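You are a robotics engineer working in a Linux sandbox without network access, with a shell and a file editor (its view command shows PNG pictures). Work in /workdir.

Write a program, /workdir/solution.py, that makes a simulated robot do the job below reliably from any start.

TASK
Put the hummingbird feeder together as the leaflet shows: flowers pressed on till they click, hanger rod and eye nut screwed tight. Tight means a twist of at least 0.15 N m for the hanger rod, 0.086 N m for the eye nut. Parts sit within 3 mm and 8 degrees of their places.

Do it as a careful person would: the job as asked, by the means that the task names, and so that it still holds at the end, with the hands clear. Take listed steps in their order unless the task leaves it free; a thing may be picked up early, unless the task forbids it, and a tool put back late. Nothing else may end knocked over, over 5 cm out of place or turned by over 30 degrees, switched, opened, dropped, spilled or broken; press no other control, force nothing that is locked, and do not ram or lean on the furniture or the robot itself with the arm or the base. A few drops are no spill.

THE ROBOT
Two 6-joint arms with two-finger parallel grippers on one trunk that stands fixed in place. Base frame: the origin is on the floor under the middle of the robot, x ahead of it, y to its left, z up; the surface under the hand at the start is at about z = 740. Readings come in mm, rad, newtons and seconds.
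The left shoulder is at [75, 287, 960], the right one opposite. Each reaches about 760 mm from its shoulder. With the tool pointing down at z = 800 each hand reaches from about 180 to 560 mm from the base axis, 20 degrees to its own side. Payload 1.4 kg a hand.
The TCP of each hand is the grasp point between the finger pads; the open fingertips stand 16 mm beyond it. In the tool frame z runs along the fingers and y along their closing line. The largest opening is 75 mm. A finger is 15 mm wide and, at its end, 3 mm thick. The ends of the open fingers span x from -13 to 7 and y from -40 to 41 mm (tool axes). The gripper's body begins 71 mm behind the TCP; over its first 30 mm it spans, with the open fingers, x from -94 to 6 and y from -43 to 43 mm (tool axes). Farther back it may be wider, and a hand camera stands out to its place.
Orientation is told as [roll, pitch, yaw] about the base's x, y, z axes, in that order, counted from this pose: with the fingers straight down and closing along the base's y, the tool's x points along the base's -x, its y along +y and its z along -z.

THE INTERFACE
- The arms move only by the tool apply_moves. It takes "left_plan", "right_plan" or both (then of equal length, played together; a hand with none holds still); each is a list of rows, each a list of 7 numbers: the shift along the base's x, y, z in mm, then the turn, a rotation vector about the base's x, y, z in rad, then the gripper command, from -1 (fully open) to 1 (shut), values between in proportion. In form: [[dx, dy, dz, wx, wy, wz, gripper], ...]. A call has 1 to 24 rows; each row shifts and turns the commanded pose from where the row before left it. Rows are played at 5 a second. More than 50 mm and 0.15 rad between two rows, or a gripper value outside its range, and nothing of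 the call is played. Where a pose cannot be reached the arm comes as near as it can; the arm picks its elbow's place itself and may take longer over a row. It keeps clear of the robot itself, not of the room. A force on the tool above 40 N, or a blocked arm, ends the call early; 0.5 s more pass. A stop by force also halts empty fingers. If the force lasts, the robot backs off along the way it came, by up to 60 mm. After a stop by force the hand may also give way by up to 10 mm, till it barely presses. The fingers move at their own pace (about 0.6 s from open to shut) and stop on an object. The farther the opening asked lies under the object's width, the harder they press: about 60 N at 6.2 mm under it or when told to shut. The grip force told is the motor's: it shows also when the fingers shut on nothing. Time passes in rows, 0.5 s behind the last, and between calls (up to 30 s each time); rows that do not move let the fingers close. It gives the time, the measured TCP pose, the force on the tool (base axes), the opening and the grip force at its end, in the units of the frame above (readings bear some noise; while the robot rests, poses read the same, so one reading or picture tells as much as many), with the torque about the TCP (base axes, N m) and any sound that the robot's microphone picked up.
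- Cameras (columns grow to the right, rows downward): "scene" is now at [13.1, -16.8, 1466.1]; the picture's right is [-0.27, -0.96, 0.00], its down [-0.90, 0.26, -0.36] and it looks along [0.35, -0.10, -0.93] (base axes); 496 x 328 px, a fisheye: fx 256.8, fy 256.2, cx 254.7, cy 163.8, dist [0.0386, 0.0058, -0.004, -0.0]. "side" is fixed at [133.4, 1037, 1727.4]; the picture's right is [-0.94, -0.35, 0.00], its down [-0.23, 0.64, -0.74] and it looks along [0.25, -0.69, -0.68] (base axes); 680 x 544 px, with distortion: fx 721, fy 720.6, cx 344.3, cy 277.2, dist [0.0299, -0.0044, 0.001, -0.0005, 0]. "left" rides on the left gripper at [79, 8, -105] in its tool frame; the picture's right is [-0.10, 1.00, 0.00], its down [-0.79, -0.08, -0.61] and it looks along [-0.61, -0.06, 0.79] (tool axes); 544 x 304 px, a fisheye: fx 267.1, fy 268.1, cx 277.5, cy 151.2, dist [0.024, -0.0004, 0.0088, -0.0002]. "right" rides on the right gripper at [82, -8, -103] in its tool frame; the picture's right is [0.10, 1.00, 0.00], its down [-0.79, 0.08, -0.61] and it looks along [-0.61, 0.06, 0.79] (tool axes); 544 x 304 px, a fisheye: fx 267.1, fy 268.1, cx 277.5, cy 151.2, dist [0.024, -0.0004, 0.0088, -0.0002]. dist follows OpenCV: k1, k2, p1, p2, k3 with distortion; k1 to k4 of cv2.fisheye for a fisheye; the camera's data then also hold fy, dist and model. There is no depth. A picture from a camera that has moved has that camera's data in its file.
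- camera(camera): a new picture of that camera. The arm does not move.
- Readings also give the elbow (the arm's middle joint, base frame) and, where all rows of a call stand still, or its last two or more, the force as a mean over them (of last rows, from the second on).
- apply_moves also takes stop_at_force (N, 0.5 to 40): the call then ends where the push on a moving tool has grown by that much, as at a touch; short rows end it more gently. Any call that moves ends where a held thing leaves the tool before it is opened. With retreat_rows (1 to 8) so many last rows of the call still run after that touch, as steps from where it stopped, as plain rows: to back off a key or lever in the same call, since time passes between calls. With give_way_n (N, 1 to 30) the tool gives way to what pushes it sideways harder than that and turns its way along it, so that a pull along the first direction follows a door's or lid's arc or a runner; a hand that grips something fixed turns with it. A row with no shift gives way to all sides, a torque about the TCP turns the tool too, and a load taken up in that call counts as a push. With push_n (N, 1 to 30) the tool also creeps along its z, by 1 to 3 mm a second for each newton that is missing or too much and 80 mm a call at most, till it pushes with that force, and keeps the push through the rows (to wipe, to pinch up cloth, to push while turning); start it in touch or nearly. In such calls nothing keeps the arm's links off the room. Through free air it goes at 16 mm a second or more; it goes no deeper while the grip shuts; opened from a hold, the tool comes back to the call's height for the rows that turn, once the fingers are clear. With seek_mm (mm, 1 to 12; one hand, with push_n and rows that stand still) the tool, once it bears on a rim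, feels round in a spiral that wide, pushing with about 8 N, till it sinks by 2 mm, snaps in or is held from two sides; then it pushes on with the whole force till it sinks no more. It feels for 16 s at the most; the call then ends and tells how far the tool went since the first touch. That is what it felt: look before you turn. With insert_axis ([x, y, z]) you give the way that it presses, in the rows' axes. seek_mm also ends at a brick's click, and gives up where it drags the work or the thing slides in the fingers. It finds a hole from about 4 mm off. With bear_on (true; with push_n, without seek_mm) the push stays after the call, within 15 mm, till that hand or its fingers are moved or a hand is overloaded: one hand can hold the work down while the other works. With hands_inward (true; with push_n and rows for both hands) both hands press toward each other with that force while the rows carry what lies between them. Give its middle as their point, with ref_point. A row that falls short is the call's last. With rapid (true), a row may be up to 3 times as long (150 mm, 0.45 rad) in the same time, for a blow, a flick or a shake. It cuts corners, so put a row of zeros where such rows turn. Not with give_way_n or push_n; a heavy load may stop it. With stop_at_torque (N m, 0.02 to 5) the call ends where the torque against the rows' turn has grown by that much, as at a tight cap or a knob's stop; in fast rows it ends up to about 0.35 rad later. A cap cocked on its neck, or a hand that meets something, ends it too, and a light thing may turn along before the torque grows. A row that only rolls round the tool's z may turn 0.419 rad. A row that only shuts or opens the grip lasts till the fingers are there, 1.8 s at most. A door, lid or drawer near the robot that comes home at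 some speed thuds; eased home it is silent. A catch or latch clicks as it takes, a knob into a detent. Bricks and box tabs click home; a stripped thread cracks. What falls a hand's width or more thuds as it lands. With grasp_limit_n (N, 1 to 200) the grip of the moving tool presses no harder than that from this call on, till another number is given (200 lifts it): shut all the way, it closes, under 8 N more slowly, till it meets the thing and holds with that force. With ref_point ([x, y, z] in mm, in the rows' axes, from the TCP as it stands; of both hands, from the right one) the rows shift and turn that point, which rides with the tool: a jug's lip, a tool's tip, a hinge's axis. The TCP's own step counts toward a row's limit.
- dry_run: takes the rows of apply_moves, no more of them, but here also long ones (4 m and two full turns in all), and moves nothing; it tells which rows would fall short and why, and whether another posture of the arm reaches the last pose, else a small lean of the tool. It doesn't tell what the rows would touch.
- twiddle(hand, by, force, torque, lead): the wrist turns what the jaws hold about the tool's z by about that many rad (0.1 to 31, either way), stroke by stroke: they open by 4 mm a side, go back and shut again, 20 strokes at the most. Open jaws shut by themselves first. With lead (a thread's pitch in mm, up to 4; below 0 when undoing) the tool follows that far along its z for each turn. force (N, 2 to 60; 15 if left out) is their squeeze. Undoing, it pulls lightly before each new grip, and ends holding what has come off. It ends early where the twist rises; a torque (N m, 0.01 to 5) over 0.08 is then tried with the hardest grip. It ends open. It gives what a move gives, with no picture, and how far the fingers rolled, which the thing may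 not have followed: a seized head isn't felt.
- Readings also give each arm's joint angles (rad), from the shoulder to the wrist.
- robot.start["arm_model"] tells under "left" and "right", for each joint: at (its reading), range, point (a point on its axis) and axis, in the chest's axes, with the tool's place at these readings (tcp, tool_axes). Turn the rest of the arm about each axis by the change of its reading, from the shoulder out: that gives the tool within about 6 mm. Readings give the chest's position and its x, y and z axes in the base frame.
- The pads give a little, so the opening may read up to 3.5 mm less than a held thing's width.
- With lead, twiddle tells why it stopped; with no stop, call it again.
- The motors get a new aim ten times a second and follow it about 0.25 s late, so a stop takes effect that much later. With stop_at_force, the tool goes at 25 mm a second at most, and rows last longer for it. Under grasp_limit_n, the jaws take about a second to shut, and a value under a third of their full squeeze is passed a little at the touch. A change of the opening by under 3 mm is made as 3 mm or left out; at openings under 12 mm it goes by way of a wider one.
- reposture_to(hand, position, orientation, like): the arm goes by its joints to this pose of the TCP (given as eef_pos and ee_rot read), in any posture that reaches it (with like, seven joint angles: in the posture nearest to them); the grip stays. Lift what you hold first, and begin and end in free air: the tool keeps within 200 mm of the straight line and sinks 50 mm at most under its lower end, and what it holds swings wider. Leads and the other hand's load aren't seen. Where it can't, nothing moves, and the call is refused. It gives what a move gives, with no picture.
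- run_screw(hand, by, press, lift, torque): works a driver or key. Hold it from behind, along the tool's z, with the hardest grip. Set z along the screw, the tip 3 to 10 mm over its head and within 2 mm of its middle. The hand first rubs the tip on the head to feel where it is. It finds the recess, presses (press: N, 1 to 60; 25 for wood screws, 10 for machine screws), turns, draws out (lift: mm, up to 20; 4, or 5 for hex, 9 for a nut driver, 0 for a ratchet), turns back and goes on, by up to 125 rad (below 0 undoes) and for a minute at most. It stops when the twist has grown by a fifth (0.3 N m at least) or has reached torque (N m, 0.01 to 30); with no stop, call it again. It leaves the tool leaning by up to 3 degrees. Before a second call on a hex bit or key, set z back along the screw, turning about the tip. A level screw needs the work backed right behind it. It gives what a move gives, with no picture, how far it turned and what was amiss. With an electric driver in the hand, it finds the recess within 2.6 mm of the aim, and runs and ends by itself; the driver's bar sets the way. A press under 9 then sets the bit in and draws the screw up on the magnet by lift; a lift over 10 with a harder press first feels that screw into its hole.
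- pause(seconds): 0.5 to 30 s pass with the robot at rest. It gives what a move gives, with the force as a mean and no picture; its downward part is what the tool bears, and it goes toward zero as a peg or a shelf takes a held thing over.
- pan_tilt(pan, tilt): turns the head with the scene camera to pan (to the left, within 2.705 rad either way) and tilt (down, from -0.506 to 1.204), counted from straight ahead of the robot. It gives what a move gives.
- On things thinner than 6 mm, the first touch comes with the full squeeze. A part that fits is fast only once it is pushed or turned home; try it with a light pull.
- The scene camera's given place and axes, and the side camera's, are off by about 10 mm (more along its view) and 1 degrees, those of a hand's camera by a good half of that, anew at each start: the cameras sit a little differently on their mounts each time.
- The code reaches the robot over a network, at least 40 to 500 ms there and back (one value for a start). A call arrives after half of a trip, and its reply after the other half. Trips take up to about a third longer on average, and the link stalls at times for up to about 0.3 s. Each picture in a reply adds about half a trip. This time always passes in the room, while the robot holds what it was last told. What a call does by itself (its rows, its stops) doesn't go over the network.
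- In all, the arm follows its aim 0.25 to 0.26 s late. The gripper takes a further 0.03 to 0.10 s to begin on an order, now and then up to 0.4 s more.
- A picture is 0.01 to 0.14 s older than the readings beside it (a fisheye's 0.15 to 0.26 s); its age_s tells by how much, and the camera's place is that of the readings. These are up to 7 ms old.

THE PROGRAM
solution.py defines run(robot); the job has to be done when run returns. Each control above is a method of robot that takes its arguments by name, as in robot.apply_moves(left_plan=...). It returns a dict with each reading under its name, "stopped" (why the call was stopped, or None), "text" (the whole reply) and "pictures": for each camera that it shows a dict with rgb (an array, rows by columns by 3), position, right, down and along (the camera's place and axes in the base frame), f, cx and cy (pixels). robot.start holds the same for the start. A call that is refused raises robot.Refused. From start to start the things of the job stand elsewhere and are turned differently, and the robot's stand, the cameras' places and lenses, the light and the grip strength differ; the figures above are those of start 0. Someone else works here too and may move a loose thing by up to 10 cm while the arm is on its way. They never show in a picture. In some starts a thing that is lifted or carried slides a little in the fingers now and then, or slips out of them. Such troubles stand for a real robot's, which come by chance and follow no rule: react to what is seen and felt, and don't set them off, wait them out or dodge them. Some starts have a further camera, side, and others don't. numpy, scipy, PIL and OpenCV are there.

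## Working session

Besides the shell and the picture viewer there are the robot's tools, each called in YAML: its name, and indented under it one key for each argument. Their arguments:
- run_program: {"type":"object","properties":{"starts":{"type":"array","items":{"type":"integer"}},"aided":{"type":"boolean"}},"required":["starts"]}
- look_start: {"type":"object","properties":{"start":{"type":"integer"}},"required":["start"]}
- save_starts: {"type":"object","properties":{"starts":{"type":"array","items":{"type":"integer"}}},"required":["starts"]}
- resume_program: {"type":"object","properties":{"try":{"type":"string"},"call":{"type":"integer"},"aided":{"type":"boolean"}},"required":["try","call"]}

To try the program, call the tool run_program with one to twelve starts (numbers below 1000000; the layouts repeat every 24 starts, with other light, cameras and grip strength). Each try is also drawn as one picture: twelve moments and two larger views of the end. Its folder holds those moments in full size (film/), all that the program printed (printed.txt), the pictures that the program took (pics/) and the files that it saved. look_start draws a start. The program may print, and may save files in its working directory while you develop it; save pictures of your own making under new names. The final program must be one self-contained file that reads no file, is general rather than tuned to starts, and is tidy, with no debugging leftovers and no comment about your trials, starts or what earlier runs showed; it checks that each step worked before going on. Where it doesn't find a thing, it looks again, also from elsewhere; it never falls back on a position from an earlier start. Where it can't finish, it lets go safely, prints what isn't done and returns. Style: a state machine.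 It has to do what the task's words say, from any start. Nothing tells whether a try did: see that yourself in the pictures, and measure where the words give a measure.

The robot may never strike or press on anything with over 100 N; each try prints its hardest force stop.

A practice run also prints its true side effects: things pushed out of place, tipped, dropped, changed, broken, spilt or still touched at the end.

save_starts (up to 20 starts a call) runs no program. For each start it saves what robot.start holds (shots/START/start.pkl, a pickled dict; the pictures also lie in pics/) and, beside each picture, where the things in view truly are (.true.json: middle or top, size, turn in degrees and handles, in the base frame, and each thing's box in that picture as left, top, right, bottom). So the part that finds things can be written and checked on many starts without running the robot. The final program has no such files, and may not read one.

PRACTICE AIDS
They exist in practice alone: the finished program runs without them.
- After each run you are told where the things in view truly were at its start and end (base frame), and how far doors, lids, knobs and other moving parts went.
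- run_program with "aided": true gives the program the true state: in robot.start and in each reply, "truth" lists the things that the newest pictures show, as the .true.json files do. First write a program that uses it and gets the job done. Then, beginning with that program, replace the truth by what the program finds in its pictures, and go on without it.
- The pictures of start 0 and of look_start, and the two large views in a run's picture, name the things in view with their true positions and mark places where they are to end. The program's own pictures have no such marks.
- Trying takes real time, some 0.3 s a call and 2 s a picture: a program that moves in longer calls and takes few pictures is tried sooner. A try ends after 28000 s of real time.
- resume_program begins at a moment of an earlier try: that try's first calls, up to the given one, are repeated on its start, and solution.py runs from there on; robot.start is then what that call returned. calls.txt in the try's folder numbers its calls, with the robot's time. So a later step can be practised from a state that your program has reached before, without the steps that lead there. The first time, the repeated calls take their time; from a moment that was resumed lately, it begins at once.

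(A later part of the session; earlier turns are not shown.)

```bash
cd /workdir && diff -ru bak/src_033 src | head -150; cat dev/x_rest.py; ls -d */ ; ls runs 2>/dev/null | tail -20
```

```text
diff -ru bak/src_033/p3_parts.py src/p3_parts.py
--- bak/src_033/p3_parts.py	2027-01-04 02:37:01.385790858 +0000
+++ src/p3_parts.py	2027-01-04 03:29:49.584473108 +0000
@@ -18,6 +18,9 @@
         self.middle = UP * self.height / 2
         self.span = math.hypot(self.radius, self.height / 2)
 
+    def on_side(self, rest):
+        return 1 < self.rests[rest][0] < 2
+
     def distance(self, points):
         """How far points in the part's frame lie outside its hull."""
         r, z = np.hypot(points[..., :1], points[..., 1:2]), points[..., 2:]
@@ -110,9 +113,10 @@
     FLOWER: [Hold(FITTING, 17.5 * UP, (0.6, 6), 26), Hold(TURNING, 17.5 * UP, PAD_END, 26),
              Hold(TURNING, 4 * UP, PAD_END, 15.7)],
     ROD: [Hold(FITTING, 50.7 * UP, PAD_MIDDLE, 19.7), Hold(TURNING, 72 * UP, PAD_MIDDLE, 5.8),
-          Hold(TURNING, 80 * UP, PAD_END, 5.8, slant=0.3)],
+          Hold(TURNING, 80 * UP, PAD_END, 5.8, slant=0.3), Hold(TURNING, 14 * UP, (1, 9), 26, slant=0.2)],
     GUARD: [Hold(FITTING, 27 * UP, (1, 10), 23.8), Hold(TURNING, 30 * UP, PAD_END, 23.8)],
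-    MOAT: [Hold(FITTING, 20 * UP, (0.3, 3), 45.6), Hold(TURNING, 19 * UP, PAD_END, 45.6)],
+    MOAT: [Hold(FITTING, 20 * UP, (0.3, 3), 45.6), Hold(TURNING, 19 * UP, PAD_END, 45.6),
+           Hold(TURNING, 9 * UP, PAD_END, 44.6)],
     NUT: [Hold(FITTING, 36 * UP, PAD_MIDDLE, 5.6, (0, 1, 0)), Hold(TURNING, 33 * UP, PAD_CORNER, 32.4, (1, 0, 0)),
           Hold(TURNING, 7 * UP, (1, 10), 20, (1, 0, 0), 0.3),
           *(Hold(SHIFTING, 33 * UP, PAD_CORNER, 32.4, rot_y(angle)[:, 0]) for angle in (-0.4, 0.4)),
diff -ru bak/src_033/p5_sight.py src/p5_sight.py
--- bak/src_033/p5_sight.py	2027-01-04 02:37:01.385967938 +0000
+++ src/p5_sight.py	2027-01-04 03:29:49.584748689 +0000
@@ -218,7 +218,7 @@
         kind = body.kind
         body.turn_known = kind is NUT
         ways = [(rest, k * PI / 6) for rest in (range(len(kind.rests)) if any_rest else [body.rest])
-                for k in range(12 if abs(math.sin(kind.rests[rest][0])) > 0.5 else 6 if kind is NUT else 1)]
+                for k in range(12 if kind.on_side(rest) else 6 if kind is NUT else 1)]
         for spot in self.seeds(view, camera, body):
             near = norm(camera[:3, 3] - [*spot, TABLE_Z]) < 380
             disproved = not near and any(norm(spot - other) < 25 for other in self.disproved)
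diff -ru bak/src_033/p8_plan.py src/p8_plan.py
--- bak/src_033/p8_plan.py	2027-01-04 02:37:01.386043068 +0000
+++ src/p8_plan.py	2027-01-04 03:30:25.063646005 +0000
@@ -52,9 +52,9 @@
 
 
 def rest_up(kind, rest, R):
-    """Which way is up, in the tool's frame, when a part that is held with the orientation R lies in this rest."""
-    tilt, axis = kind.rests[rest][0], R[..., 2]
-    return math.cos(tilt) * axis + math.sin(tilt) * unit(axis * axis[..., 2:] - UP)
+    """Which way is up, in the tool's frame, when a part that is held with the orientation R is put in this rest."""
+    axis = R[..., 2]
+    return unit(axis * axis[..., 2:] - UP) if kind.on_side(rest) else math.cos(kind.rests[rest][0]) * axis
 
 
 def next_rest(body):
@@ -177,7 +177,8 @@
                 held = local[:, :3, :3].transpose(0, 2, 1)
                 up = rest_up(kind, rest, held)
                 origin = -np.einsum("nij,nj->ni", held, local[:, :3, 3])
-                heights = up @ spheres[:, :3].T - (up * origin).sum(1)[:, None] + kind.rests[rest][1]
+                heights = up @ spheres[:, :3].T - (up * origin).sum(1)[:, None]
+                heights += kind.radius if kind.on_side(rest) else kind.rests[rest][1]
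                 gaps.append(table_gaps(spheres, heights, least))
             gaps += [self.room.clearance(side, poses, opening, ignore=[body])
                      for poses in (tools[batch], (tools[batch] + above[batch]) / 2, above[batch])]
@@ -269,16 +270,16 @@
         needed = DISH.radius + 4 if body.kind is RING else SITE_RADIUS + (6 if body.kind is COVER else 20)
         return np.linalg.norm(site - act(body.T, body.kind.middle)[:2], axis=-1) - body.kind.radius - needed
 
-    def resting(self, body, up, rest):
+    def resting(self, body, up):
         """The tool's pose, but for its heading, when the held part rests on the table with its middle over the origin.
 
         Where the hand would meet the table first, the part comes down leaning.
         """
-        spheres = hand_spheres(body.hand, FULL_OPENING / 2)
+        spheres, cloud = hand_spheres(body.hand, FULL_OPENING / 2), act(body.T, body.kind.cloud())
         for steeper in np.arange(0, 1, 0.03):
             R = turn_onto(DOWN @ up + steeper * UP, UP) @ DOWN
             middle = R @ act(body.T, body.kind.middle)
-            tool = pose(R, [-middle[0], -middle[1], TABLE_Z + body.kind.rests[rest][1] - (R @ body.T[:3, 3])[2]])
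+            tool = pose(R, [-middle[0], -middle[1], TABLE_Z - (cloud @ R[2]).min()])
             if table_gaps(spheres, act(tool, spheres[:, :3])[:, 2] - TABLE_Z, -99) > 0:
                 break
         return tool
@@ -299,14 +300,14 @@
             reach = np.linalg.norm(spots - arm_base(taker)[:2], axis=1)
             costs += np.where(gaps > 10, 2 * np.maximum(1 - gaps / 70, 0) ** 2, np.inf)
             costs += np.maximum(abs(reach - (480 if rest else 380)) - (110 if rest else 60), 0) / 20
-        resting = self.resting(body, up, rest)
+        resting = self.resting(body, up)
         headings = turns(rot_z, AROUND)
         R = np.tile(headings @ resting[:3, :3], (len(spots), 1, 1))
         tools = stacked(R, (np.pad(spots, ((0, 0), (0, 1)))[:, None] + headings @ resting[:3, 3]).reshape(-1, 3))
         above = stacked(R, tools[:, :3, 3] + 50 * way_out(R))
         costs = np.repeat(costs, len(AROUND))
         costs += np.maximum(strain(self.joints(side, tools)), strain(self.joints(side, above)))
-        lying = 1 < kind.rests[rest][0] < 2
+        lying = kind.on_side(rest)
         footward = turns(rot_z, AROUND + azimuth(-resting[:3, :3] @ body.T[:3, 2]))
         next_grasps = stacked(np.tile(footward @ rot_y(-UPENDING_TILT) @ DOWN, (len(spots), 1, 1)),
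                               np.repeat(ground, len(AROUND), 0))
diff -ru bak/src_033/p9_job.py src/p9_job.py
--- bak/src_033/p9_job.py	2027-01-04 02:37:01.386057878 +0000
+++ src/p9_job.py	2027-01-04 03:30:25.063816975 +0000
@@ -244,13 +244,13 @@
     def set_down(self):
         """Sets the held part down where, and so that, it can be taken better."""
         body, arm, world = self.body, self.arm, self.world
-        lying = 1 < body.kind.rests[body.rest][0] < 2
+        stays_on_side = body.kind.on_side(body.rest) and self.rest == body.rest
 
         def up():
-            return self.up if lying and self.rest == body.rest else rest_up(body.kind, self.rest, body.T[:3, :3])
+            return self.up if stays_on_side else rest_up(body.kind, self.rest, body.T[:3, :3])
 
         def goal(height):
-            resting = self.planner.resting(body, up(), self.rest)
+            resting = self.planner.resting(body, up())
             return pose(rot_z(rotvec(R @ resting[:3, :3].T)[2]), [*spot, height]) @ resting
 
         fitters = self.fitters()

# DEV-ONLY: lays parts on their sides / upside down, forgets them, and lets the program right them
LIMIT[0]=620
PLAN=[]
def choose(self):
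    B=self.world.bodies
    if self.planner.site is None:
        self.planner.choose_site(self.dish)
        fl=min(B[3:8],key=lambda b:abs(norm(b.T[:2,3]-arm_base('right')[:2])-400))
        PLAN.extend([[fl,[2,1],0],[B[10],[2,1],0],[B[8],[1],0]])
    if not PLAN: return self.finish
    body,goals,n=PLAN[0]; PLAN[0][2]+=1
    self.step=next(s for s in self.steps if s.body is body); self.body=body; self.grasp=None; self.step.tries=min(n+1,5)
    if n>20: print('GAVE UP',body.kind.name,goals,ncall()); PLAN.pop(0); return self.choose
    if goals and body.rest==goals[0] and not body.lost:
        goals.pop(0)
        if not goals: body.lost,body.sure=True,False; body.rest=0; print('laid',body.kind.name,ncall()); self.raise_by(45); self.look(any_rest=True)
        return self.choose
    if body.lost: return self.find
    if goals: return self.prepare([0] if body.socketed else [goals[0],body.rest])
    if body.rest==0 and body.sure: print('righted',body.kind.name,ncall()); PLAN.pop(0); return self.choose
    return self.prepare([0] if body.rest==0 else [next_rest(body),body.rest])
Job.choose=choose; state('choose')
bak/
dev/
pics/
runs/
shots/
src/
start0/
033_start255
033_start257
033_start263
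034_start265
034_start267
034_start273
034_start274
034_start275
034_start278
034_start280
034_start282
034_start283
034_start284
034_start285
034_start286
035_start13
035_start22
035_start4
035_start7
035_start8
```

```bash
cd /workdir && sed -n 1,330p src/p9_job.py
```

```text
# ---------------------------------------------------------------- the job

PARKED = (-1.15, 250, 1000)
SURVEY = ((-0.35, 250, 950, 0, 0, -0.5), (0.15, 380, 930, 0.15, 0.3, 0.4), (0.75, 280, 950, 0, -0.2, -0.3),
          (0.65, 420, 900, 0, 0.1, 0.5))
SWEEP = [(swing, radius, 940, tilt) for radius, tilt in ((260, 0), (430, 0.15))
         for swing in (0.9, 0.3, -0.3, -0.9, -1.5)[::1 if tilt else -1]]
HEAD_VIEWS = ((0.4, 1.0), (-0.4, 1.0), (1.1, 1.1), (-1.1, 1.1))
SQUEEZE, HARDEST = 40, 200
MISSES = np.mgrid[-5:5.01:0.25, -5:5.01:0.25].reshape(2, -1).T
TRIES_PER_STEP = 24
DETOUR, RISKY = 1.5, 1.2


class Thread:
    """A thread of a length in rad, with the twists that have been read while screwing it.

    The twist to be read when it is tight allows for the wrist's friction. It is had only if the hand pushes down
    hard enough, since nothing but the table holds the dish.
    """

    def __init__(self, length, twist, push):
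        self.length, self.twist, self.tight_push = length, twist, push
        self.turned, self.strokes, self.twists = 0.0, 0, []

    def seated(self):
        return max(self.twists[-3:], default=0) > 0.16

    def tight(self):
        return sum(twist >= self.twist for twist in self.twists[-6:]) >= 2

    def push(self):
        slipping = sum(0.16 < twist < self.twist for twist in self.twists[-12:])
        return min(self.tight_push + 1.5 * slipping, 28) if self.seated() else 10


class Step:
    """One step of the leaflet.

    The part goes on the part of an earlier step. Above that part's origin it meets its pin at the entry height, if it
    is no farther off than the capture, sinks to the loose height, and is pressed or screwed down to the seat height.
    """

    def __init__(self, body, on=None, heights=(0, 0, 0), capture=1.1, guides=(), offset=(0, 0), thread=None):
        self.body, self.support, self.level = body, on and on.body, on.level + on.seat if on else TABLE_Z
        self.entry, self.loose, self.seat = heights
        self.capture, self.guides, self.offset, self.thread = capture, guides, np.array([*offset[:2], 0.0]), thread
        self.clear = 14 + (self.entry if body.kind is FLOWER or not on else on.body.kind.height)
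        self.pushes = (10, 16, 22, 28) if body.kind is FLOWER else (3,)
        self.done = False
        self.tries = 0

    def place(self, height):
        return act(self.support.T, self.offset) + height * UP


def leaflet(bodies):
    dish, ring, cover, *flowers, rod, guard, moat, nut = bodies
    base = Step(dish)
    lid = Step(cover, base, (73, 35.8, 35.8), guides=(dish, ring))
    hanger = Step(rod, base, (73, 67.5, 59.8), guides=(cover,), thread=Thread(37, 0.28, 19))
    pegs = circle(PEG_CIRCLE, 5)
    return [base, Step(ring, base, (35.6, 23.7, 23.7), 2.2, (dish,)), lid,
            *(Step(flower, lid, (14.6, 9.5, 8), 0.9, (cover,), peg) for flower, peg in zip(flowers, pegs)),
            hanger, Step(guard, hanger, (90, 36.8, 36.8), guides=(rod, cover)),
            Step(moat, hanger, (105, 70.8, 70.8), guides=(guard, rod)),
            Step(nut, hanger, (105, 100, 94), guides=(guard, moat, rod), thread=Thread(37, 0.21, 12))]


class Job:
    """The state machine: each state does its work and returns the next state."""

    def __init__(self, robot):
        self.rig = Rig(robot)
        self.world, self.sight, self.arms = self.rig.world, self.rig.sight, self.rig.arms
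        self.steps = leaflet(self.world.bodies)
        self.step, self.dish = self.steps[0], self.steps[0].body
        self.room = self.planner = self.arm = self.body = self.grasp = self.rest = self.up = self.draws = None
        self.astray = False

    def run(self):
        state = self.survey
        while state:
            try:
                state = state()
            except (Trouble, self.rig.robot.Refused) as trouble:
                print(f"Trouble: {trouble}.")
                self.step.tries += 1
                if self.step.tries < TRIES_PER_STEP + 6:
                    state = self.recover
                else:
                    state = self.let_go if self.world.held() else None
        left = [step.body.kind.name for step in self.steps if not step.done]
        print("Not done: " + ", ".join(left) + "." if left else "The feeder is put together.")

    # ------------------------------------------------------------ states

    def survey(self):
        """Finds the parts from the head, then lets each hand's camera calibrate its arm on them."""
        for side, arm in self.arms.items():
            arm.reposture(stance(side, *PARKED))
        views = [self.look_from_head(*way) for way in HEAD_VIEWS[:2]]
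        self.room = Room(self.world, views)
        for side in reversed(SIDES):
            arm, located = self.use(side), 0
            for where in SURVEY:
                self.go(stance(side, *where))
                for span in (19, FULL_OPENING) * (located < 2):
                    arm.set_fingers(span)
                    located += self.sight.locate_camera(self.rig.picture(side, masked=False), arm.opening)
                self.look()
        self.room = Room(self.world, views)
        self.planner = Planner(self.world, self.room)
        return self.choose

    def choose(self):
        """Decides what comes next."""
        step = next((step for step in self.steps if not step.done), None)
        if step is None or step.tries > TRIES_PER_STEP:
            return self.finish
        self.step, self.body, self.grasp = step, step.body, None
        step.tries += 1
        if self.astray:
            return self.find_feeder
        if step.body is self.dish:
            return self.find if self.dish.lost else self.make_room
        if step.body.fitted:
            return self.regrip
        if step.body.kind is FLOWER:
            self.take_nearest_flower()
        if self.body.lost:
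            return self.find
        return self.prepare([None, 0] if self.body.rest == 0 else [next_rest(self.body), self.body.rest])

    def make_room(self):
        """Clears a place that both hands can work at and stands the dish there."""
        planner = self.planner
        if planner.site is None:
            planner.choose_site(self.dish)
        for body in self.world.known():
            if body is not self.dish and not body.fitted and planner.spare(body, planner.site) < 0:
                self.body = body
                return self.prepare([body.rest])
        if norm(self.dish.T[:2, 3] - planner.site) > 15:
            return self.prepare([0])
        self.dish.fitted = self.step.done = True
        return self.choose

    def find(self):
        """Looks for a lost part: from the head, then with each hand's camera from all round."""
        self.use(None)
        for way in HEAD_VIEWS:
            self.look_from_head(*way, any_rest=True)
            if not self.body.lost:
                return self.choose
        for side in reversed(SIDES):
            self.use(side).span = FULL_OPENING
            for where in SWEEP:
                self.go(stance(side, *where))
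                self.look(any_rest=True)
                if not self.body.lost:
                    return self.choose
        self.sight.disproved.clear()
        self.body.socketed = self.body.kind is ROD and not self.body.socketed
        raise Trouble(f"the {self.body.kind.name} is nowhere to be seen")

    def find_feeder(self):
        """Looks from the head for what has been built so far; room has to be made round it anew."""
        self.use(None)
        for way in HEAD_VIEWS:
            view = self.look_from_head(*way)
            for body in reversed(self.world.known()):
                if body.fitted and body.kind.radius > 60 and self.sight.follow_feeder(view, body, 40):
                    self.astray = self.steps[0].done = False
                    self.dish.fitted = len(self.world.built()) > 1
                    self.planner.site = self.dish.T[:2, 3].copy() if self.dish.fitted else None
                    return self.choose
        raise Trouble("the feeder is nowhere to be seen")

    def inspect(self):
        """Takes a near look at a part that has only been seen from afar."""
        body = self.body
        arm = self.use(nearer_side(body))
        tool, arm.span = self.planner.viewpoint(arm.side, body), FULL_OPENING
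        if tool is not None:
            self.go_to(tool)
            self.look(body)
        if not body.sure:
            self.sight.give_up(body)
        return self.choose

    def tow(self):
        """Draws a part that is too far off for a grasp toward the arm, with the shut fingertips bearing on it."""
        body, grasp, arm = self.body, self.grasp, self.use(self.grasp.side)
        arm.span = grasp.opening
        self.go_to(grasp.hover(body.T))
        self.sighted(body)
        self.approach(body)
        arm.glide(grasp.tool(body.T), pace=0.12, free=False)
        self.look(body)
        arm.settle(grasp.tool(body.T), grasp.hold.in_tool, np.diag([1.5, 1.5, 2, 0.03, 0.03, 0.05]), tries=3)
        arm.dip(grasp.hold.in_tool, 14)
        start = arm.tool()
        for draw in self.draws:
            arm.glide(shifted(start, draw), pace=0.1, force=-3 * UP)
        drawn = (arm.tool() - start)[:3, 3] * [1, 1, 0]
        self.world.place(body, shifted(body.T, drawn), 9 * RESTING + FIRM + 0.1 * SPIN)
        body.sure = False
        self.raise_by(40)
        return self.inspect

    def pick(self):
        """Grasps a part that lies on the table and lifts it."""
        body, arm = self.body, self.use(self.grasp.side)
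        for _ in range(4):
            arm.span = self.grasp.opening
            self.go_to(self.grasp.hover(body.T))
            self.sighted(body)
            grasp = self.planner.grasp(body, [arm.side], self.rest, like=self.grasp)
            if grasp is None:
                return self.choose
            self.grasp = grasp
            off = difference(grasp.hover(body.T), arm.tool())
            if norm(off[:3]) < 14 and norm(off[3:]) < 0.12 and arm.span == grasp.opening:
                break
        else:
            raise Trouble(f"the {body.kind.name} is not where it seems")
        self.approach(body)
        hold = grasp.hold
        short = -5 * arm.dip_way(hold.in_tool)[0] * hold.low
        arm.glide(shifted(grasp.tool(body.T), short + way_out(grasp.R)), pace=0.12, free=False)
        self.look(body)
        arm.settle(shifted(grasp.tool(body.T), short), hold.in_tool, np.diag([1, 1, 0.8, 0.02, 0.02, 0.04]), tries=4)
        if hold.low:
            arm.dip(hold.in_tool, 11)
        self.close_on(body)
        self.up = arm.tool()[2, :3]
        self.raise_by(28)
        self.sighted(body)
        return self.fit if self.rest is None else self.set_down

    def set_down(self):
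        """Sets the held part down where, and so that, it can be taken better."""
        body, arm, world = self.body, self.arm, self.world
        stays_on_side = body.kind.on_side(body.rest) and self.rest == body.rest

        def up():
            return self.up if stays_on_side else rest_up(body.kind, self.rest, body.T[:3, :3])

        def goal(height):
            resting = self.planner.resting(body, up())
            return pose(rot_z(rotvec(R @ resting[:3, :3].T)[2]), [*spot, height]) @ resting

        fitters = self.fitters()
        taker = arm.side if arm.side in fitters else fitters[0]
        spot, R = self.planner.berth(body, up(), self.rest, self.grasp.opening, taker,
                                     self.planner.site if body is self.dish else None)
        self.go_to(goal(24))
        self.look(body)
        arm.glide(goal(4))
        arm.settle(goal(4), body.T[:3, 3], np.diag([4, 4, 2, 0.02, 0.02, 0.1]), tries=2)
        arm.glide(goal(-2.5), pace=0.06, free=False)
        self.release()
        tilt, height = body.kind.rests[self.rest]
        R = body.T[:3, :3]
        level = math.cos(tilt) * UP + math.sin(tilt) * unit(R[:, 2] * [1, 1, 0])
        world.place(body, pose(turn_onto(R[:, 2], level) @ R, [*body.T[:2, 3], TABLE_Z + height]),
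                    3 * RESTING + FIRM + 0.05 * SPIN)
        body.rest, body.sure = self.rest, self.rest == 0
        self.withdraw(body)
        return self.choose

    def fit(self):
        """Brings the held part over its pin and lowers it there, feeling round for the pin if it misses."""
        step, body, arm = self.step, self.body, self.arm
        R = self.planner.fitting_turn(step, arm.side, body.T, [step.place(step.clear), step.place(step.seat)],
                                      self.grasp.opening, [body])
        if R is None:
            raise Trouble(f"the {body.kind.name} can't be fitted as it is held")
        aside = R[:2, 1] * (body.kind.radius + 25) * (body.kind in (COVER, GUARD))
        aside *= np.sign(aside @ (arm.tool()[:2, 3] - step.place(0)[:2]))
        self.rig.clicked = False
        for spread in (0.9, 1.8):
            self.go_to(self.upright(R, step.clear, aside))
            step.support.turn_known = False
            self.sighted(body, *step.guides)
            arm.glide(self.upright(R, step.clear))
            if self.feel_for_pin(R, spread):
                if step.thread:
                    step.thread.turned = 0.0
                return self.screw if step.thread else self.press if body.kind is FLOWER else self.leave
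            arm.glide(self.upright(R, step.clear), pace=0.12, free=False)
        raise Trouble(f"the {body.kind.name} does not go on")

    def press(self):
        """Presses the held part down: gently, or if it is a flower ever harder till it clicks."""
        arm, q = self.arm, self.arm.q
        way = unit(self.dish.T[:3, 3] - 300 * UP - self.step.place(0))
        for force in self.step.pushes:
            if not self.rig.clicked:
                arm.push(q, force * way)
        arm.push(arm.q, np.zeros(3))
        if self.body.kind is FLOWER and not self.rig.clicked:
            self.body.fitted = False
            raise Trouble("the flower does not click")
        return self.leave

    def screw(self):
        """Makes one stroke with the held rod or nut, in short strides once it is on its seat."""
        step, arm, thread = self.step, self.arm, self.step.thread
        start = self.upright(arm.tool()[:3, :3], self.over_support()[2])
        room = min(PI if self.body.kind is NUT else 3.6, SIDES[arm.side] * arm.q[5] + 1.9)
        axis, angle = step.place(0), 0.0
        while angle < room - 0.05 and not thread.tight():
            stride = min(0.12 if thread.seated() else room / 4, room - angle)
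            arm.swivel(start, axis, -angle, -angle - stride, force=-thread.push() * UP)
            angle += stride
            thread.twists.append(arm.twist())
        thread.turned += angle
        thread.strokes += 1
        arm.push(arm.q, np.zeros(3))
        self.world.blur(self.world.doubt(self.world.built(), (6 if thread.seated() else 0.7) * RESTING))
        self.release(wide=True)
        self.tie(np.interp(thread.turned, [0, thread.length], [step.loose, step.seat]), 2)
        if thread.strokes > thread.length and not thread.tight():
            raise Trouble(f"the {self.body.kind.name} does not get tight")
        return self.leave if thread.tight() else self.regrip
```

```bash
cd /workdir && sed -n 331,600p src/p9_job.py
```

```text
    def regrip(self):
        """Takes hold anew of a part that is on its pin but not yet fast."""
        step, body, hold, sides = self.step, self.body, HOLDS[self.body.kind][0], self.fitters()
        arm = self.arm if self.arm and self.arm.side in sides else self.use(sides[0])
        opening = self.wide_opening()
        headings = AROUND if hold.closing is None else azimuth(body.T[:3, :3] @ hold.closing) + np.array([-PI, PI]) / 2
        R = self.planner.fitting_turn(step, arm.side, pose(DOWN, hold.in_tool), [act(body.T, hold.point)], opening,
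                                      self.world.built(), headings)
        if R is None:
            raise Trouble(f"no hand can get at the {body.kind.name}")
        self.grasp = grasp = Grasp(arm.side, body.kind, hold, R, body.T, opening)
        if norm(grasp.tool(body.T)[:3, 3] - arm.tool()[:3, 3]) < 15:
            arm.refresh()
            back = wrap(azimuth(R[:, 0]) - azimuth(arm.tool()[:, 0]) - PI + 0.5) + PI - 0.5
            arm.swivel(grasp.tool(body.T), body.T[:3, 3], -back, 0)
        else:
            arm.span = opening
            self.go_to(grasp.hover(body.T))
            self.sighted(body, *step.guides)
            self.approach(body, *step.guides)
            arm.glide(grasp.tool(body.T), pace=0.15, free=False)
        self.look(body, *step.guides)
        arm.settle(grasp.tool(body.T), hold.in_tool, np.diag([1, 1, 2, 0.02, 0.02, 0.06]), tries=3)
        self.close_on(body)
        return self.screw if step.thread else self.press

    def leave(self):
        """Lets go of a part that is home and checks that it sits at its height."""
        step, body = self.step, self.body
        if body.hand:
            self.release()
        self.withdraw(body, *step.guides)
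        if self.over_support()[2] > step.seat + 3.5:
            raise Trouble(f"the {body.kind.name} sits too high")
        self.tie(step.seat, 0.3)
        step.done = True
        self.planner.failed.clear()
        if body.kind is FLOWER:
            step.support.take_on(body, step.offset + step.seat * UP)
        if all(other.done for other in self.steps if other.body.kind is FLOWER):
            for other in self.world.built():
                other.turn_matters, other.turn_known, other.extras = False, False, []
        return self.choose

    def recover(self):
        """Brings the hand back to an empty, raised state after any trouble."""
        step, arm, body = self.step, self.arm, self.world.held()
        if self.planner is None:
            return self.survey
        if arm is None:
            return self.choose
        if self.grasp:
            self.planner.failed.append(self.grasp)
        if step.thread:
            step.thread.twists.clear()
        arm.push(arm.q, np.zeros(3))
        if body and arm.opening < self.grasp.hold.width - 4.5:
            self.release()
            body.lost, body.sure = not body.fitted, body.fitted
        elif body and not body.fitted:
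            self.raise_by(max(10, 0 if self.rest is not None else step.clear - self.over_support()[2]))
            self.rest = body.rest
            return self.set_down
        elif body:
            self.release(wide=True)
        elif self.grasp and arm.span < self.grasp.opening:
            if arm.opening < 1:
                self.body.lost, self.body.sure, self.body.fitted = self.body.fitted, False, False
            arm.set_fingers(self.grasp.opening)
        if arm.tool()[2, 3] < TABLE_Z + 230:
            self.raise_by(45)
        self.look(any_rest=True)
        return self.choose

    def let_go(self):
        """Lowers a part that can be brought nowhere till it bears on something, and leaves it there."""
        arm, body = self.arm, self.world.held()
        self.world.detach(body)
        count = min(24, int((act(body.T, body.kind.cloud())[:, 2].min() - TABLE_Z) / 15) + 2)
        self.rig.call("apply_moves", **{arm.side + "_plan": [[0, 0, -15, 0, 0, 0, 1]] * count}, stop_at_force=10)
        arm.sync(arm.q, exact=False)
        arm.set_fingers(self.grasp.opening)
        self.raise_by(90)
        return self.finish

    def finish(self):
        """Takes the hands clear."""
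        self.use(None)

    # ------------------------------------------------------------ helpers

    def prepare(self, rests):
        """Plans a grasp for fitting the part (None) or for setting it down in a rest; later ones mean more handling."""
        least = np.inf
        for detour, rest in enumerate(rests):
            grasp = self.planner.grasp(self.body, self.fitters() if rest is None else SIDES, rest)
            if grasp and grasp.risk + self.step.tries * DETOUR * detour < least:
                self.grasp, self.rest, least = grasp, rest, grasp.risk
        tow = self.planner.tow(self.body) if least > RISKY and self.body.sure else None
        if tow:
            self.grasp, self.draws = tow
            return self.tow
        if self.grasp and (self.body.sure or self.grasp.R[2, 2] < -0.85):
            return self.pick
        if not self.body.sure:
            return self.inspect
        self.body.sure = False
        raise Trouble(f"no hand can get at the {self.body.kind.name}")

    def fitters(self):
        """The arms that have room to work at the place of the part in hand, or else the one that has the most."""
        step = next(step for step in self.steps if step.body is self.body)
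        hold, site, room = HOLDS[step.body.kind][0], self.dish.T[:2, 3] if self.dish.fitted else self.planner.site, {}
        height = step.level + (step.entry if step.thread else step.clear) + hold.point[2] + hold.in_tool[2]
        for side in SIDES:
            out = unit(site - arm_base(side)[:2])
            R = turns(rot_z, [azimuth(out)] if step.thread else AROUND) @ DOWN
            room[side] = slack(self.planner.joints(side, stacked(R, [*(site + out * norm(step.offset)), height]))).max()
        return [side for side in SIDES if room[side] > min(0.1, max(room.values()) - 0.04)]

    def take_nearest_flower(self):
        """The flowers are alike, so the handiest one is taken for the next peg."""
        waiting = [step for step in self.steps if step.body.kind is FLOWER and not step.body.fitted]
        site = self.dish.T[:2, 3]
        nearest = min(waiting, key=lambda step: np.inf if step.body.lost else norm(step.body.T[:2, 3] - site))
        self.step.body, nearest.body = nearest.body, self.step.body
        self.body = self.step.body

    def over_support(self):
        return self.world.pose(self.body)[:3, 3] - self.step.place(0)

    def upright(self, R, height, offset=(0, 0)):
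        """The tool's pose, turned about like R, that holds the part upright at this height over its place."""
        held = self.body.T
        R = turn_onto(R @ held[:3, 2], UP) @ R
        return pose(R, self.step.place(height) + [*offset, 0] - R @ held[:3, 3])

    def approach(self, body, *guides):
        """Brings the open hand near its hold in stages, looking after each and making good a miss before going on."""
        arm, grasp, out = self.arm, self.grasp, way_out(self.grasp.R)
        arm.glide(grasp.hover(body.T))
        for _ in range(5):
            off = arm.tool()[:3, 3] - grasp.tool(body.T)[:3, 3]
            aligned = norm(off - (off @ out) * out) < 4.5
            if aligned and off @ out < 30:
                break
            arm.glide(shifted(grasp.tool(body.T), max(22, off @ out - 38 * aligned) * out))
            self.sighted(body, *guides)

    def feel_for_pin(self, R, spread):
        """Taps the held part down where its pin most likely is, given the misses so far; returns whether it went on."""
        step, distances = self.step, np.linalg.norm(MISSES, axis=1)
        belief = np.exp(-0.5 * (distances / spread) ** 2) + 0.03 * np.exp(-0.5 * (distances / 2.5) ** 2)
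        catches = 0.9 / (1 + np.exp((np.linalg.norm(MISSES[:, None] - MISSES, axis=-1) - step.capture) / 0.2))
        for attempt in range(8):
            self.arm.glide(self.upright(R, step.entry + 5.5), pace=0.11, free=attempt == 0)
            self.look(self.body, *step.guides)
            if self.tap(R, MISSES[np.argmax(catches @ belief)]):
                return True
            belief *= 1 - catches[np.argmin(np.linalg.norm(MISSES - self.over_support()[:2], axis=1))]
            self.look(self.body, *step.guides)
        return False

    def tap(self, R, offset):
        """Lowers the held part at this offset from its pin, easing it where it catches; returns whether it went on."""
        step, arm, origin = self.step, self.arm, self.body.T[:3, 3]
        way = arm.dip_way(origin)[0]
        tolerance = np.diag([0.35 * step.capture] * 2 + [1, 0.015, 0.015, 0.15])
        tolerance[:3, 2] = 1.6 * way
        arm.settle(shifted(self.upright(R, step.entry, offset), -3.8 * way), origin, tolerance, tries=8)
        arm.dip(origin, self.over_support()[2] - step.entry + 7)
        if self.over_support()[2] > step.entry - 2.2:
            return False
        for aside in (self.over_support(), *circle(2, 4)):
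            arm.glide(self.upright(R, step.loose - 2, aside[:2]), pace=0.1, force=-2 * UP)
            height = self.over_support()[2]
            self.body.fitted = height < step.loose + max(2.8, 0.3 * (step.entry - step.loose))
            if self.body.fitted or height > step.entry - 12:
                break
            arm.glide(self.upright(R, height + 5), pace=0.1, free=False)
        return self.body.fitted

    def tie(self, height, doubt):
        """Takes in that the fitted part stands upright on its pin at this height."""
        world, step = self.world, self.step
        play = (0.1, 0.002) if step.thread else (1.2 if step.body.kind is RING else 0.15, 0.01)
        world.blur(world.doubt([step.body], [1, 1, 8, 0.05, 0.05, 0], act(step.body.T, self.grasp.hold.point)))
        T, H = world.relative(world.body_frame(step.support), world.body_frame(step.body))
        error = np.r_[step.offset + height * UP - T[:3, 3], np.cross(T[:3, 2], UP)[:2]]
        world.require(H[:5], error, np.array([play[0], play[0], doubt, play[1], play[1]]))

    def close_on(self, body):
        """Shuts the fingers, which draw the part to their middle."""
        world, arm, hold = self.world, self.arm, self.grasp.hold
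        arm.set_fingers(0, HARDEST if body.fitted and self.step.thread else SQUEEZE)
        if not hold.width - 4.5 < arm.opening < min(self.grasp.opening - 6, hold.width + 8):
            raise Trouble(f"the fingers have not closed on the {body.kind.name}")
        world.attach(body, arm.side)
        point = act(body.T, hold.point)
        if not body.fitted:
            world.blur(world.doubt([body], [0.4, 2, 0.3, 0.02, 0.1 if hold.low else 0.015, 0.06], point))
        world.require(world.rows(body.slot, lever(point - body.T[:3, 3]))[1:2], -point[1:2],
                      1.0 if body.fitted else 0.5 if body.kind in (FLOWER, NUT) else 0.15)

    def wide_opening(self):
        """An opening in which the fingers can turn round the part."""
        return 11 + (32.4 if self.body.kind is NUT else HOLDS[self.body.kind][0].width + 3)

    def release(self, wide=False):
        body = self.world.held()
        self.world.detach(body)
        self.arm.set_fingers(self.wide_opening() if wide else self.grasp.opening)

    def withdraw(self, body, *others):
        """Draws the open hand off a part and looks at it."""
        self.arm.glide(self.grasp.hover(body.T, self.arm.tool()), pace=0.18)
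        self.world.blur(self.world.doubt([body], [0.5, 0.5, 1, 0.01, 0.01, 0]) * body.fitted)
        self.look(body, *others)

    def use(self, side):
        """Parks the other arm and returns this one."""
        if self.arm is not None and self.arm.side != side:
            self.go(stance(self.arm.side, *PARKED))
        self.arm = self.arms.get(side)
        return self.arm

    def go(self, q):
        arm, load = self.arm, self.world.held()
        if load is None:
            arm.refresh()
        path = self.room.route(arm.side, np.clip(q, Q_LOW, Q_HIGH), max(arm.opening, arm.span), load)
        arm.follow(path, pace=0.5 if load else 0.8)

    def go_to(self, tool):
        self.go(self.arm.chain.reach(tool))

    def raise_by(self, height):
        self.arm.glide(shifted(self.arm.tool(), height * UP), pace=0.15, free=False)

    def look(self, *first, any_rest=False):
        return self.study(self.rig.picture(self.arm.side), first, any_rest)

    def look_from_head(self, pan, tilt, any_rest=False):
        self.rig.call("pan_tilt", pan=pan, tilt=tilt)
        view = self.rig.picture("scene")
        self.study(view, (), any_rest)
        return view

    def study(self, view, first, any_rest):
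        seen = self.sight.track(view, first)
        return seen + self.sight.search(view, [body for body in self.world.bodies if body.lost], any_rest)

    def sighted(self, body, *guides):
        """Takes a picture that has to show one at least of the guides, and the part unless it is merely hidden."""
        seen = self.look(body, *guides)
        if guides and not any(guide in seen for guide in guides):
            self.astray = True
            raise Trouble("the feeder is not to be seen where it should be")
        if body not in seen and (body.hand or body.lost or not body.sure):
            raise Trouble(f"the {body.kind.name} is not to be seen where it should be")


def run(robot):
    Job(robot).run()
```

```bash
cd /workdir && cat src/p8_plan.py
```

```text
# ---------------------------------------------------------------- choosing grasps and places

AROUND = np.arange(36) * PI / 18
TILTS = np.r_[np.arange(-20, 16) * 0.05, np.arange(32, 51) * 0.025]
SITE_RADIUS = 96.0
WOUND_BACK = 1.75
UPENDING_TILT = 0.9
FAR = 620


def stacked(R, t):
    T = np.zeros((len(R), 4, 4))
    T[:, :3, :3], T[:, :3, 3], T[:, 3, 3] = R, t, 1
    return T


def turns(about, angles):
    return np.array([about(angle) for angle in angles])


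def strain(q):
    """How awkward joint angles are; infinite where they can't be had."""
    room = slack(q)
    cost = (0.25 * q[..., 5] ** 2 + 0.6 * (q[..., 4] - PI / 2) ** 2 + 6 * np.maximum(0.8 - q[..., 2], 0) ** 2
            + 30 * np.maximum(0.25 - room, 0) ** 2)
    return np.where(room > 0, cost, np.inf)


def cheapest(costs, further, limit=600):
    """The index with the least sum of its cost and its further cost, which is reckoned only as far as needed."""
    order = np.argsort(costs)[:min(limit, np.isfinite(costs).sum())]
    best, least = None, np.inf
    for first in range(0, len(order), 40):
        batch = order[first:first + 40]
        if costs[batch[0]] >= least:
            break
        totals = costs[batch] + further(batch)
        if totals.min() < least:
            best, least = batch[totals.argmin()], totals.min()
    return best, least


def tightness(gaps):
    return np.where(gaps > 0, 2 * np.maximum(1 - gaps / ROOMY, 0) ** 2, np.inf)


def way_out(R):
    """The direction in which a tool of this orientation leaves a part on the table."""
    return unit(UP - R[..., 2])


def rest_up(kind, rest, R):
    """Which way is up, in the tool's frame, when a part that is held with the orientation R is put in this rest."""
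    axis = R[..., 2]
    return unit(axis * axis[..., 2:] - UP) if kind.on_side(rest) else math.cos(kind.rests[rest][0]) * axis


def next_rest(body):
    """The rest on the way to standing upright: a part that is upside down is first laid on its side."""
    tilts = [tilt for tilt, _ in body.kind.rests]
    return len(tilts) - 1 if tilts[body.rest] > 3 else 0


def table_gaps(spheres, heights, least):
    """How far the hand stays over the table, given its spheres' heights; the fingertips need only the least gap."""
    heights, fingertip = heights - spheres[:, 3], spheres[:, 2] > 0
    return np.where(heights[..., fingertip].min(-1) > least, heights[..., ~fingertip].min(-1), -1)


def nearer_side(body):
    return min(SIDES, key=lambda side: norm(body.T[:3, 3] - arm_base(side)))


def hand_gaps(kind, T, tools, spheres):
    """How far the hand's spheres stay off a part at pose T, for each of a stack of tool poses."""
    local = inv(T) @ tools
    centres = spheres[:, :3] @ local[:, :3, :3].transpose(0, 2, 1) + local[:, None, :3, 3]
    return (kind.distance(centres) - spheres[:, 3]).min(1)


def backed_off(kind, T, tools, spheres):
    """A stack of tool poses, each drawn back till the open hand is clear of the part."""
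    R = tools[:, :3, :3]
    tools = stacked(R, tools[:, :3, 3] + 40 * way_out(R))
    for _ in range(5):
        tools[:, :3, 3] += 10 * way_out(R) * (hand_gaps(kind, T, tools, spheres) < 16)[:, None]
    return tools


def pushing_gaps(side, joints, push, opening):
    """How far the hand is told to stay off the robot's stand while it pushes down, for a stack of joint angles."""
    spheres = hand_spheres(side, opening)
    tools = [forward(side, q + effort(side, q, -push * UP))[0] for q in joints]
    return np.array([(STAND.distance(act(T, spheres[:, :3])) - spheres[:, 3]).min() for T in tools]) - 6


class Grasp:
    """A tool orientation at one of a part's holds, which follows the part as more is learnt of its pose.

    The risk is that share of the cost which is not owed to the tool's tilt.
    """

    def __init__(self, side, kind, hold, R, T, opening, cost=0.0, risk=0.0):
        self.side, self.kind, self.hold, self.R, self.opening = side, kind, hold, R, opening
        self.cost, self.risk = cost, risk
        self.heading = self.heading_at(T)

    def heading_at(self, T):
        if self.hold.closing is not None:
            return azimuth(T[:3, :3] @ self.hold.closing)
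        return azimuth(T[:3, 2]) if abs(T[2, 2]) < 0.5 else 0.0

    def tool(self, T):
        R = rot_z(self.heading_at(T) - self.heading) @ self.R
        return pose(R, act(T, self.hold.point) - R @ self.hold.in_tool)

    def hover(self, T, tool=None):
        tool = self.tool(T) if tool is None else tool
        return backed_off(self.kind, T, tool[None], hand_spheres(self.side, self.opening))[0]


class Planner:
    """Chooses grasps and places that the arms can reach with room to spare."""

    def __init__(self, world, room):
        self.world, self.room = world, room
        self.site = None
        self.failed = []

    def joints(self, side, tools):
        return self.world.chains[side].joints(tools, exact=False)

    def grasp(self, body, sides, rest=None, like=None):
        """The best grasp of a part, or None: for fitting it, or else for setting it down in the given rest."""
        use = FITTING if rest is None else SHIFTING if rest == body.rest else TURNING
        grasps = [self.grasp_at(body, side, hold, use, rest, like) for side in sides for hold in HOLDS[body.kind]
                  if hold.grade >= use and norm(body.T[:3, 3] - arm_base(side)) < 800 + body.kind.radius]
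        return min(filter(None, grasps), key=lambda grasp: grasp.cost, default=None)

    def grasp_at(self, body, side, hold, use, rest, like):
        kind, T = body.kind, body.T
        askew = np.unique(np.linspace(-1, 1, 5) * hold.slant * (use == SHIFTING))
        if hold.closing is None and abs(T[2, 2]) > 0.5:
            closings, slants, rolls = azimuth(T[:3, 3] - arm_base(side)) + AROUND, np.zeros(1), askew
        else:
            way = np.cross(T[:3, 2], UP) if hold.closing is None else T[:3, :3] @ hold.closing
            if abs(way[2]) > 0.3:
                return None
            closings, slants, rolls = azimuth(way) + np.array([0, PI]), askew, np.zeros(1)
        tilts = np.zeros(1) if use == FITTING else TILTS
        grid = np.stack(np.meshgrid(closings, slants, tilts, rolls, indexing="ij"), -1).reshape(-1, 4)
        R = (turns(rot_z, np.add.outer(closings, slants).ravel() - PI / 2)[:, None, None]
             @ turns(rot_y, -tilts)[:, None] @ turns(rot_z, rolls) @ DOWN).reshape(-1, 3, 3)
        tools = stacked(R, act(T, hold.point) - R @ hold.in_tool)
        above = stacked(R, tools[:, :3, 3] + 45 * way_out(R))
        costs = (np.maximum(strain(self.joints(side, tools)), strain(self.joints(side, above)))
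                 + 4 * abs(grid[:, 1]) + 3 * grid[:, 2] ** 2 + 12 * abs(grid[:, 3])
                 + (1.0, 0.4, 0)[hold.grade] + 0.4 * hold.low * (use == SHIFTING))
        if like is not None:
            costs += np.minimum(1.5, 3 * np.linalg.norm(R - like.R, axis=(1, 2))) + (hold is not like.hold)
        for failed in self.failed:
            if failed.hold is hold and failed.side == side:
                costs += 1.5 * np.exp(-((R - failed.R) ** 2).sum((1, 2)) / 0.2)
        snug = hold.width + 3 + 16 * askew.max()
        opening = snug + 11
        spheres, tight = hand_spheres(side, opening), hand_spheres(side, snug)
        least = 0 if hold.low else 2

        def further(batch):
            own = np.minimum(hand_gaps(kind, T, tools[batch], spheres), hand_gaps(kind, T, tools[batch], tight))
            reached = slack(self.joints(side, backed_off(kind, T, tools[batch], spheres))) > 0
            gaps = [table_gaps(spheres, R[batch, 2] @ spheres[:, :3].T + tools[batch, 2, 3:] - TABLE_Z, least)]
            if rest not in (None, body.rest):
                local = inv(T) @ tools[batch]
                held = local[:, :3, :3].transpose(0, 2, 1)
                up = rest_up(kind, rest, held)
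                origin = -np.einsum("nij,nj->ni", held, local[:, :3, 3])
                heights = up @ spheres[:, :3].T - (up * origin).sum(1)[:, None]
                heights += kind.radius if kind.on_side(rest) else kind.rests[rest][1]
                gaps.append(table_gaps(spheres, heights, least))
            gaps += [self.room.clearance(side, poses, opening, ignore=[body])
                     for poses in (tools[batch], (tools[batch] + above[batch]) / 2, above[batch])]
            return np.where((own > 0.4) & reached, tightness(np.min(gaps, 0)), np.inf)

        best, cost = cheapest(costs, further)
        if best is None:
            return None
        return Grasp(side, kind, hold, R[best], T, opening, cost, cost - 3 * grid[best, 2] ** 2)

    def tow(self, body):
        """How the shut fingertips best come down on a far part, and the shifts by which they draw it in; or None.

        They bear on its top or reach into the nut's eye, and go sideways first where something lies in the way.
        A standing flower would tip over unless it is drawn straight in by its far rim.
        """
        kind, T, side = body.kind, body.T, nearer_side(body)
        middle = act(T, EYE[0].T[:3, 3] if kind is NUT else kind.middle)
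        out = (middle - arm_base(side)) * [1, 1, 0]
        if norm(out) < FAR or (abs(T[2, 2]) < 0.5) != (kind is NUT) or kind in (DISH, RING, ROD):
            return None
        out, slender = unit(out), kind is FLOWER and body.rest == 0
        tip = middle + (2 * UP if kind is NUT else (kind.height / 2 + 7) * UP + (12 if slender else 3) * out)
        hold, spheres = Hold(SHIFTING, act(inv(T), tip), FINGERTIP, 0), hand_spheres(side, 0)
        tilts = TILTS[TILTS > (1.02 if slender else 0.6)]
        R = (turns(rot_z, azimuth(out) + np.linspace(-0.3, 0.3, 5))[:, None, None] @ turns(rot_y, -tilts)[:, None]
             @ turns(rot_z, np.linspace(-1.2, 1.2, 9)) @ DOWN).reshape(-1, 3, 3)
        starts = tip - R @ hold.in_tool
        low = table_gaps(spheres, R[:, 2] @ spheres[:, :3].T + starts[:, 2:] - 4 - TABLE_Z, -5)
        ways = [(45, 0)] if slender else itertools.product((80, 40), sorted(range(-160, 161, 40), key=abs))
        for inward, aside in ways:
            corner = aside * np.cross(UP, out)
            draws = [corner, corner - inward * out]
            path = np.vstack([np.linspace(0, corner, abs(aside) // 20 + 1), np.linspace(*draws, 5)[1:]])
            gaps = self.room.gap(act(T, kind.cloud()) + path[:, None], 0, [body])
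            poses = [stacked(R, starts + by) for by in (45 * way_out(R), *path)]
            costs = np.max([strain(self.joints(side, tools)) for tools in poses], 0) + 3 * R[:, 2, 2] + tightness(low)
            best, _ = cheapest(costs, lambda batch: tightness(np.min(
                [self.room.clearance(side, tools[batch], 0, ignore=[body]) for tools in poses], 0)))
            if best is not None and gaps.min() > min(4, gaps[0] - 4):
                return Grasp(side, kind, hold, R[best], T, 0), draws
        return None

    def viewpoint(self, side, body):
        """A pose of the tool from which the hand's camera has a near and steep view of a part."""
        R = (turns(rot_z, AROUND)[:, None, None] @ turns(rot_y, -0.1 * np.arange(10))[:, None]
             @ turns(rot_z, np.linspace(-1.6, 1.6, 5)) @ DOWN).reshape(-1, 3, 3)
        ahead = np.array([-25, 0, 115])
        tools = stacked(R, act(body.T, body.kind.middle) - R @ ahead)
        flatness = 1 + (R @ unit(ahead - nominal_mount(side)[:3, 3]))[:, 2]
        best, _ = cheapest(strain(self.joints(side, tools)) + 4 * flatness,
                           lambda batch: tightness(self.room.clearance(side, tools[batch], FULL_OPENING) - 10))
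        return None if best is None else tools[best]

    def fitting_turn(self, step, side, held, places, opening, ignore, headings=AROUND):
        """The best orientation of the tool for holding a part upright at all these places, or None."""
        R = turns(rot_z, headings) @ turn_onto(DOWN @ held[:3, 2], UP) @ DOWN
        tools = [stacked(R, place - R @ held[:3, 3]) for place in places]
        joints = [self.joints(side, poses) for poses in tools]
        costs = np.max([strain(q) for q in joints], 0)
        if step.thread:
            costs = np.where(np.isfinite(costs), abs(SIDES[side] * joints[0][:, 5] - WOUND_BACK), np.inf)

        def further(batch):
            gaps = [self.room.clearance(side, poses[batch], opening, ignore=ignore) for poses in tools]
            return tightness(np.min([*gaps, pushing_gaps(side, joints[-1][batch], step.pushes[-1], opening)], 0))

        best, _ = cheapest(costs, further)
        return None if best is None else R[best]

    def choose_site(self, dish):
        """Where to build: within reach of both hands, with as little as possible to clear away."""
        spots = np.vstack([dish.T[:2, 3], np.mgrid[290:470:10, -200:201:10].reshape(2, -1).T])
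        left, right = (np.linalg.norm(spots - arm_base(side)[:2], axis=1) for side in SIDES)
        costs = (np.maximum(left - 395, 0) / 10 + np.maximum(right - 450, 0) / 20 + (left + right) / 400
                 + np.maximum(110 - self.room.inside_table(spots), 0) / 5 + np.maximum(300 - spots[:, 0], 0) / 20
                 + 0.8 * (np.arange(len(spots)) > 0))
        gaps = self.room.furniture_gap(np.c_[spots, np.full(len(spots), TABLE_Z)])
        costs += np.maximum(60 - gaps + SITE_RADIUS / 2, 0) / 10
        for body in self.world.known():
            if body is not dish:
                spare = self.spare(body, spots)
                costs += (spare < 8) * (1 + body.kind.radius / 200) + 0.2 * np.clip(1 - spare / 30, 0, 1)
        self.site = spots[costs.argmin()]

    @staticmethod
    def spare(body, site):
        """By how much a loose part stays clear of the room that building takes."""
        needed = DISH.radius + 4 if body.kind is RING else SITE_RADIUS + (6 if body.kind is COVER else 20)
        return np.linalg.norm(site - act(body.T, body.kind.middle)[:2], axis=-1) - body.kind.radius - needed

    def resting(self, body, up):
        """The tool's pose, but for its heading, when the held part rests on the table with its middle over the origin.

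        Where the hand would meet the table first, the part comes down leaning.
        """
        spheres, cloud = hand_spheres(body.hand, FULL_OPENING / 2), act(body.T, body.kind.cloud())
        for steeper in np.arange(0, 1, 0.03):
            R = turn_onto(DOWN @ up + steeper * UP, UP) @ DOWN
            middle = R @ act(body.T, body.kind.middle)
            tool = pose(R, [-middle[0], -middle[1], TABLE_Z - (cloud @ R[2]).min()])
            if table_gaps(spheres, act(tool, spheres[:, :3])[:, 2] - TABLE_Z, -99) > 0:
                break
        return tool

    def berth(self, body, up, rest, opening, taker, spot=None):
        """A spot and a heading at which to set the held part down, handy for the arm that takes it next."""
        side, kind = body.hand, body.kind
        spots = np.mgrid[210:620:20, -700:701:20].reshape(2, -1).T if spot is None else np.array([spot])
        costs = np.linalg.norm(spots - self.world.pose(body)[:2, 3], axis=1) / 400
        ground = np.c_[spots, np.full(len(spots), TABLE_Z + 10)]
        if spot is None:
            extent = kind.radius if rest == 0 else kind.span
            gaps = [self.room.furniture_gap(ground) - 20, self.room.inside_table(spots) - 20,
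                    np.linalg.norm(spots - self.site, axis=1) - SITE_RADIUS - 25]
            gaps += [np.linalg.norm(spots - act(other.T, other.kind.middle)[:2], axis=1) - other.kind.span
                     for other in self.world.bodies if other.T is not None and not other.hand]
            gaps = np.min(gaps, 0) - extent
            reach = np.linalg.norm(spots - arm_base(taker)[:2], axis=1)
            costs += np.where(gaps > 10, 2 * np.maximum(1 - gaps / 70, 0) ** 2, np.inf)
            costs += np.maximum(abs(reach - (480 if rest else 380)) - (110 if rest else 60), 0) / 20
        resting = self.resting(body, up)
        headings = turns(rot_z, AROUND)
        R = np.tile(headings @ resting[:3, :3], (len(spots), 1, 1))
        tools = stacked(R, (np.pad(spots, ((0, 0), (0, 1)))[:, None] + headings @ resting[:3, 3]).reshape(-1, 3))
        above = stacked(R, tools[:, :3, 3] + 50 * way_out(R))
        costs = np.repeat(costs, len(AROUND))
        costs += np.maximum(strain(self.joints(side, tools)), strain(self.joints(side, above)))
        lying = kind.on_side(rest)
        footward = turns(rot_z, AROUND + azimuth(-resting[:3, :3] @ body.T[:3, 2]))
        next_grasps = stacked(np.tile(footward @ rot_y(-UPENDING_TILT) @ DOWN, (len(spots), 1, 1)),
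                              np.repeat(ground, len(AROUND), 0))
        if lying:
            costs += 2 * strain(self.joints(taker, next_grasps))

        def further(batch):
            gaps = [self.room.clearance(side, tools[batch], opening, body),
                    self.room.clearance(side, above[batch], opening)]
            if lying:
                gaps.append(self.room.clearance(taker, next_grasps[batch], opening) - 20)
            return tightness(np.min(gaps, 0))

        best, _ = cheapest(costs, further, 4000)
        if best is None:
            raise Trouble(f"no place to set the {kind.name} down")
        return spots[best // len(AROUND)], R[best]
```

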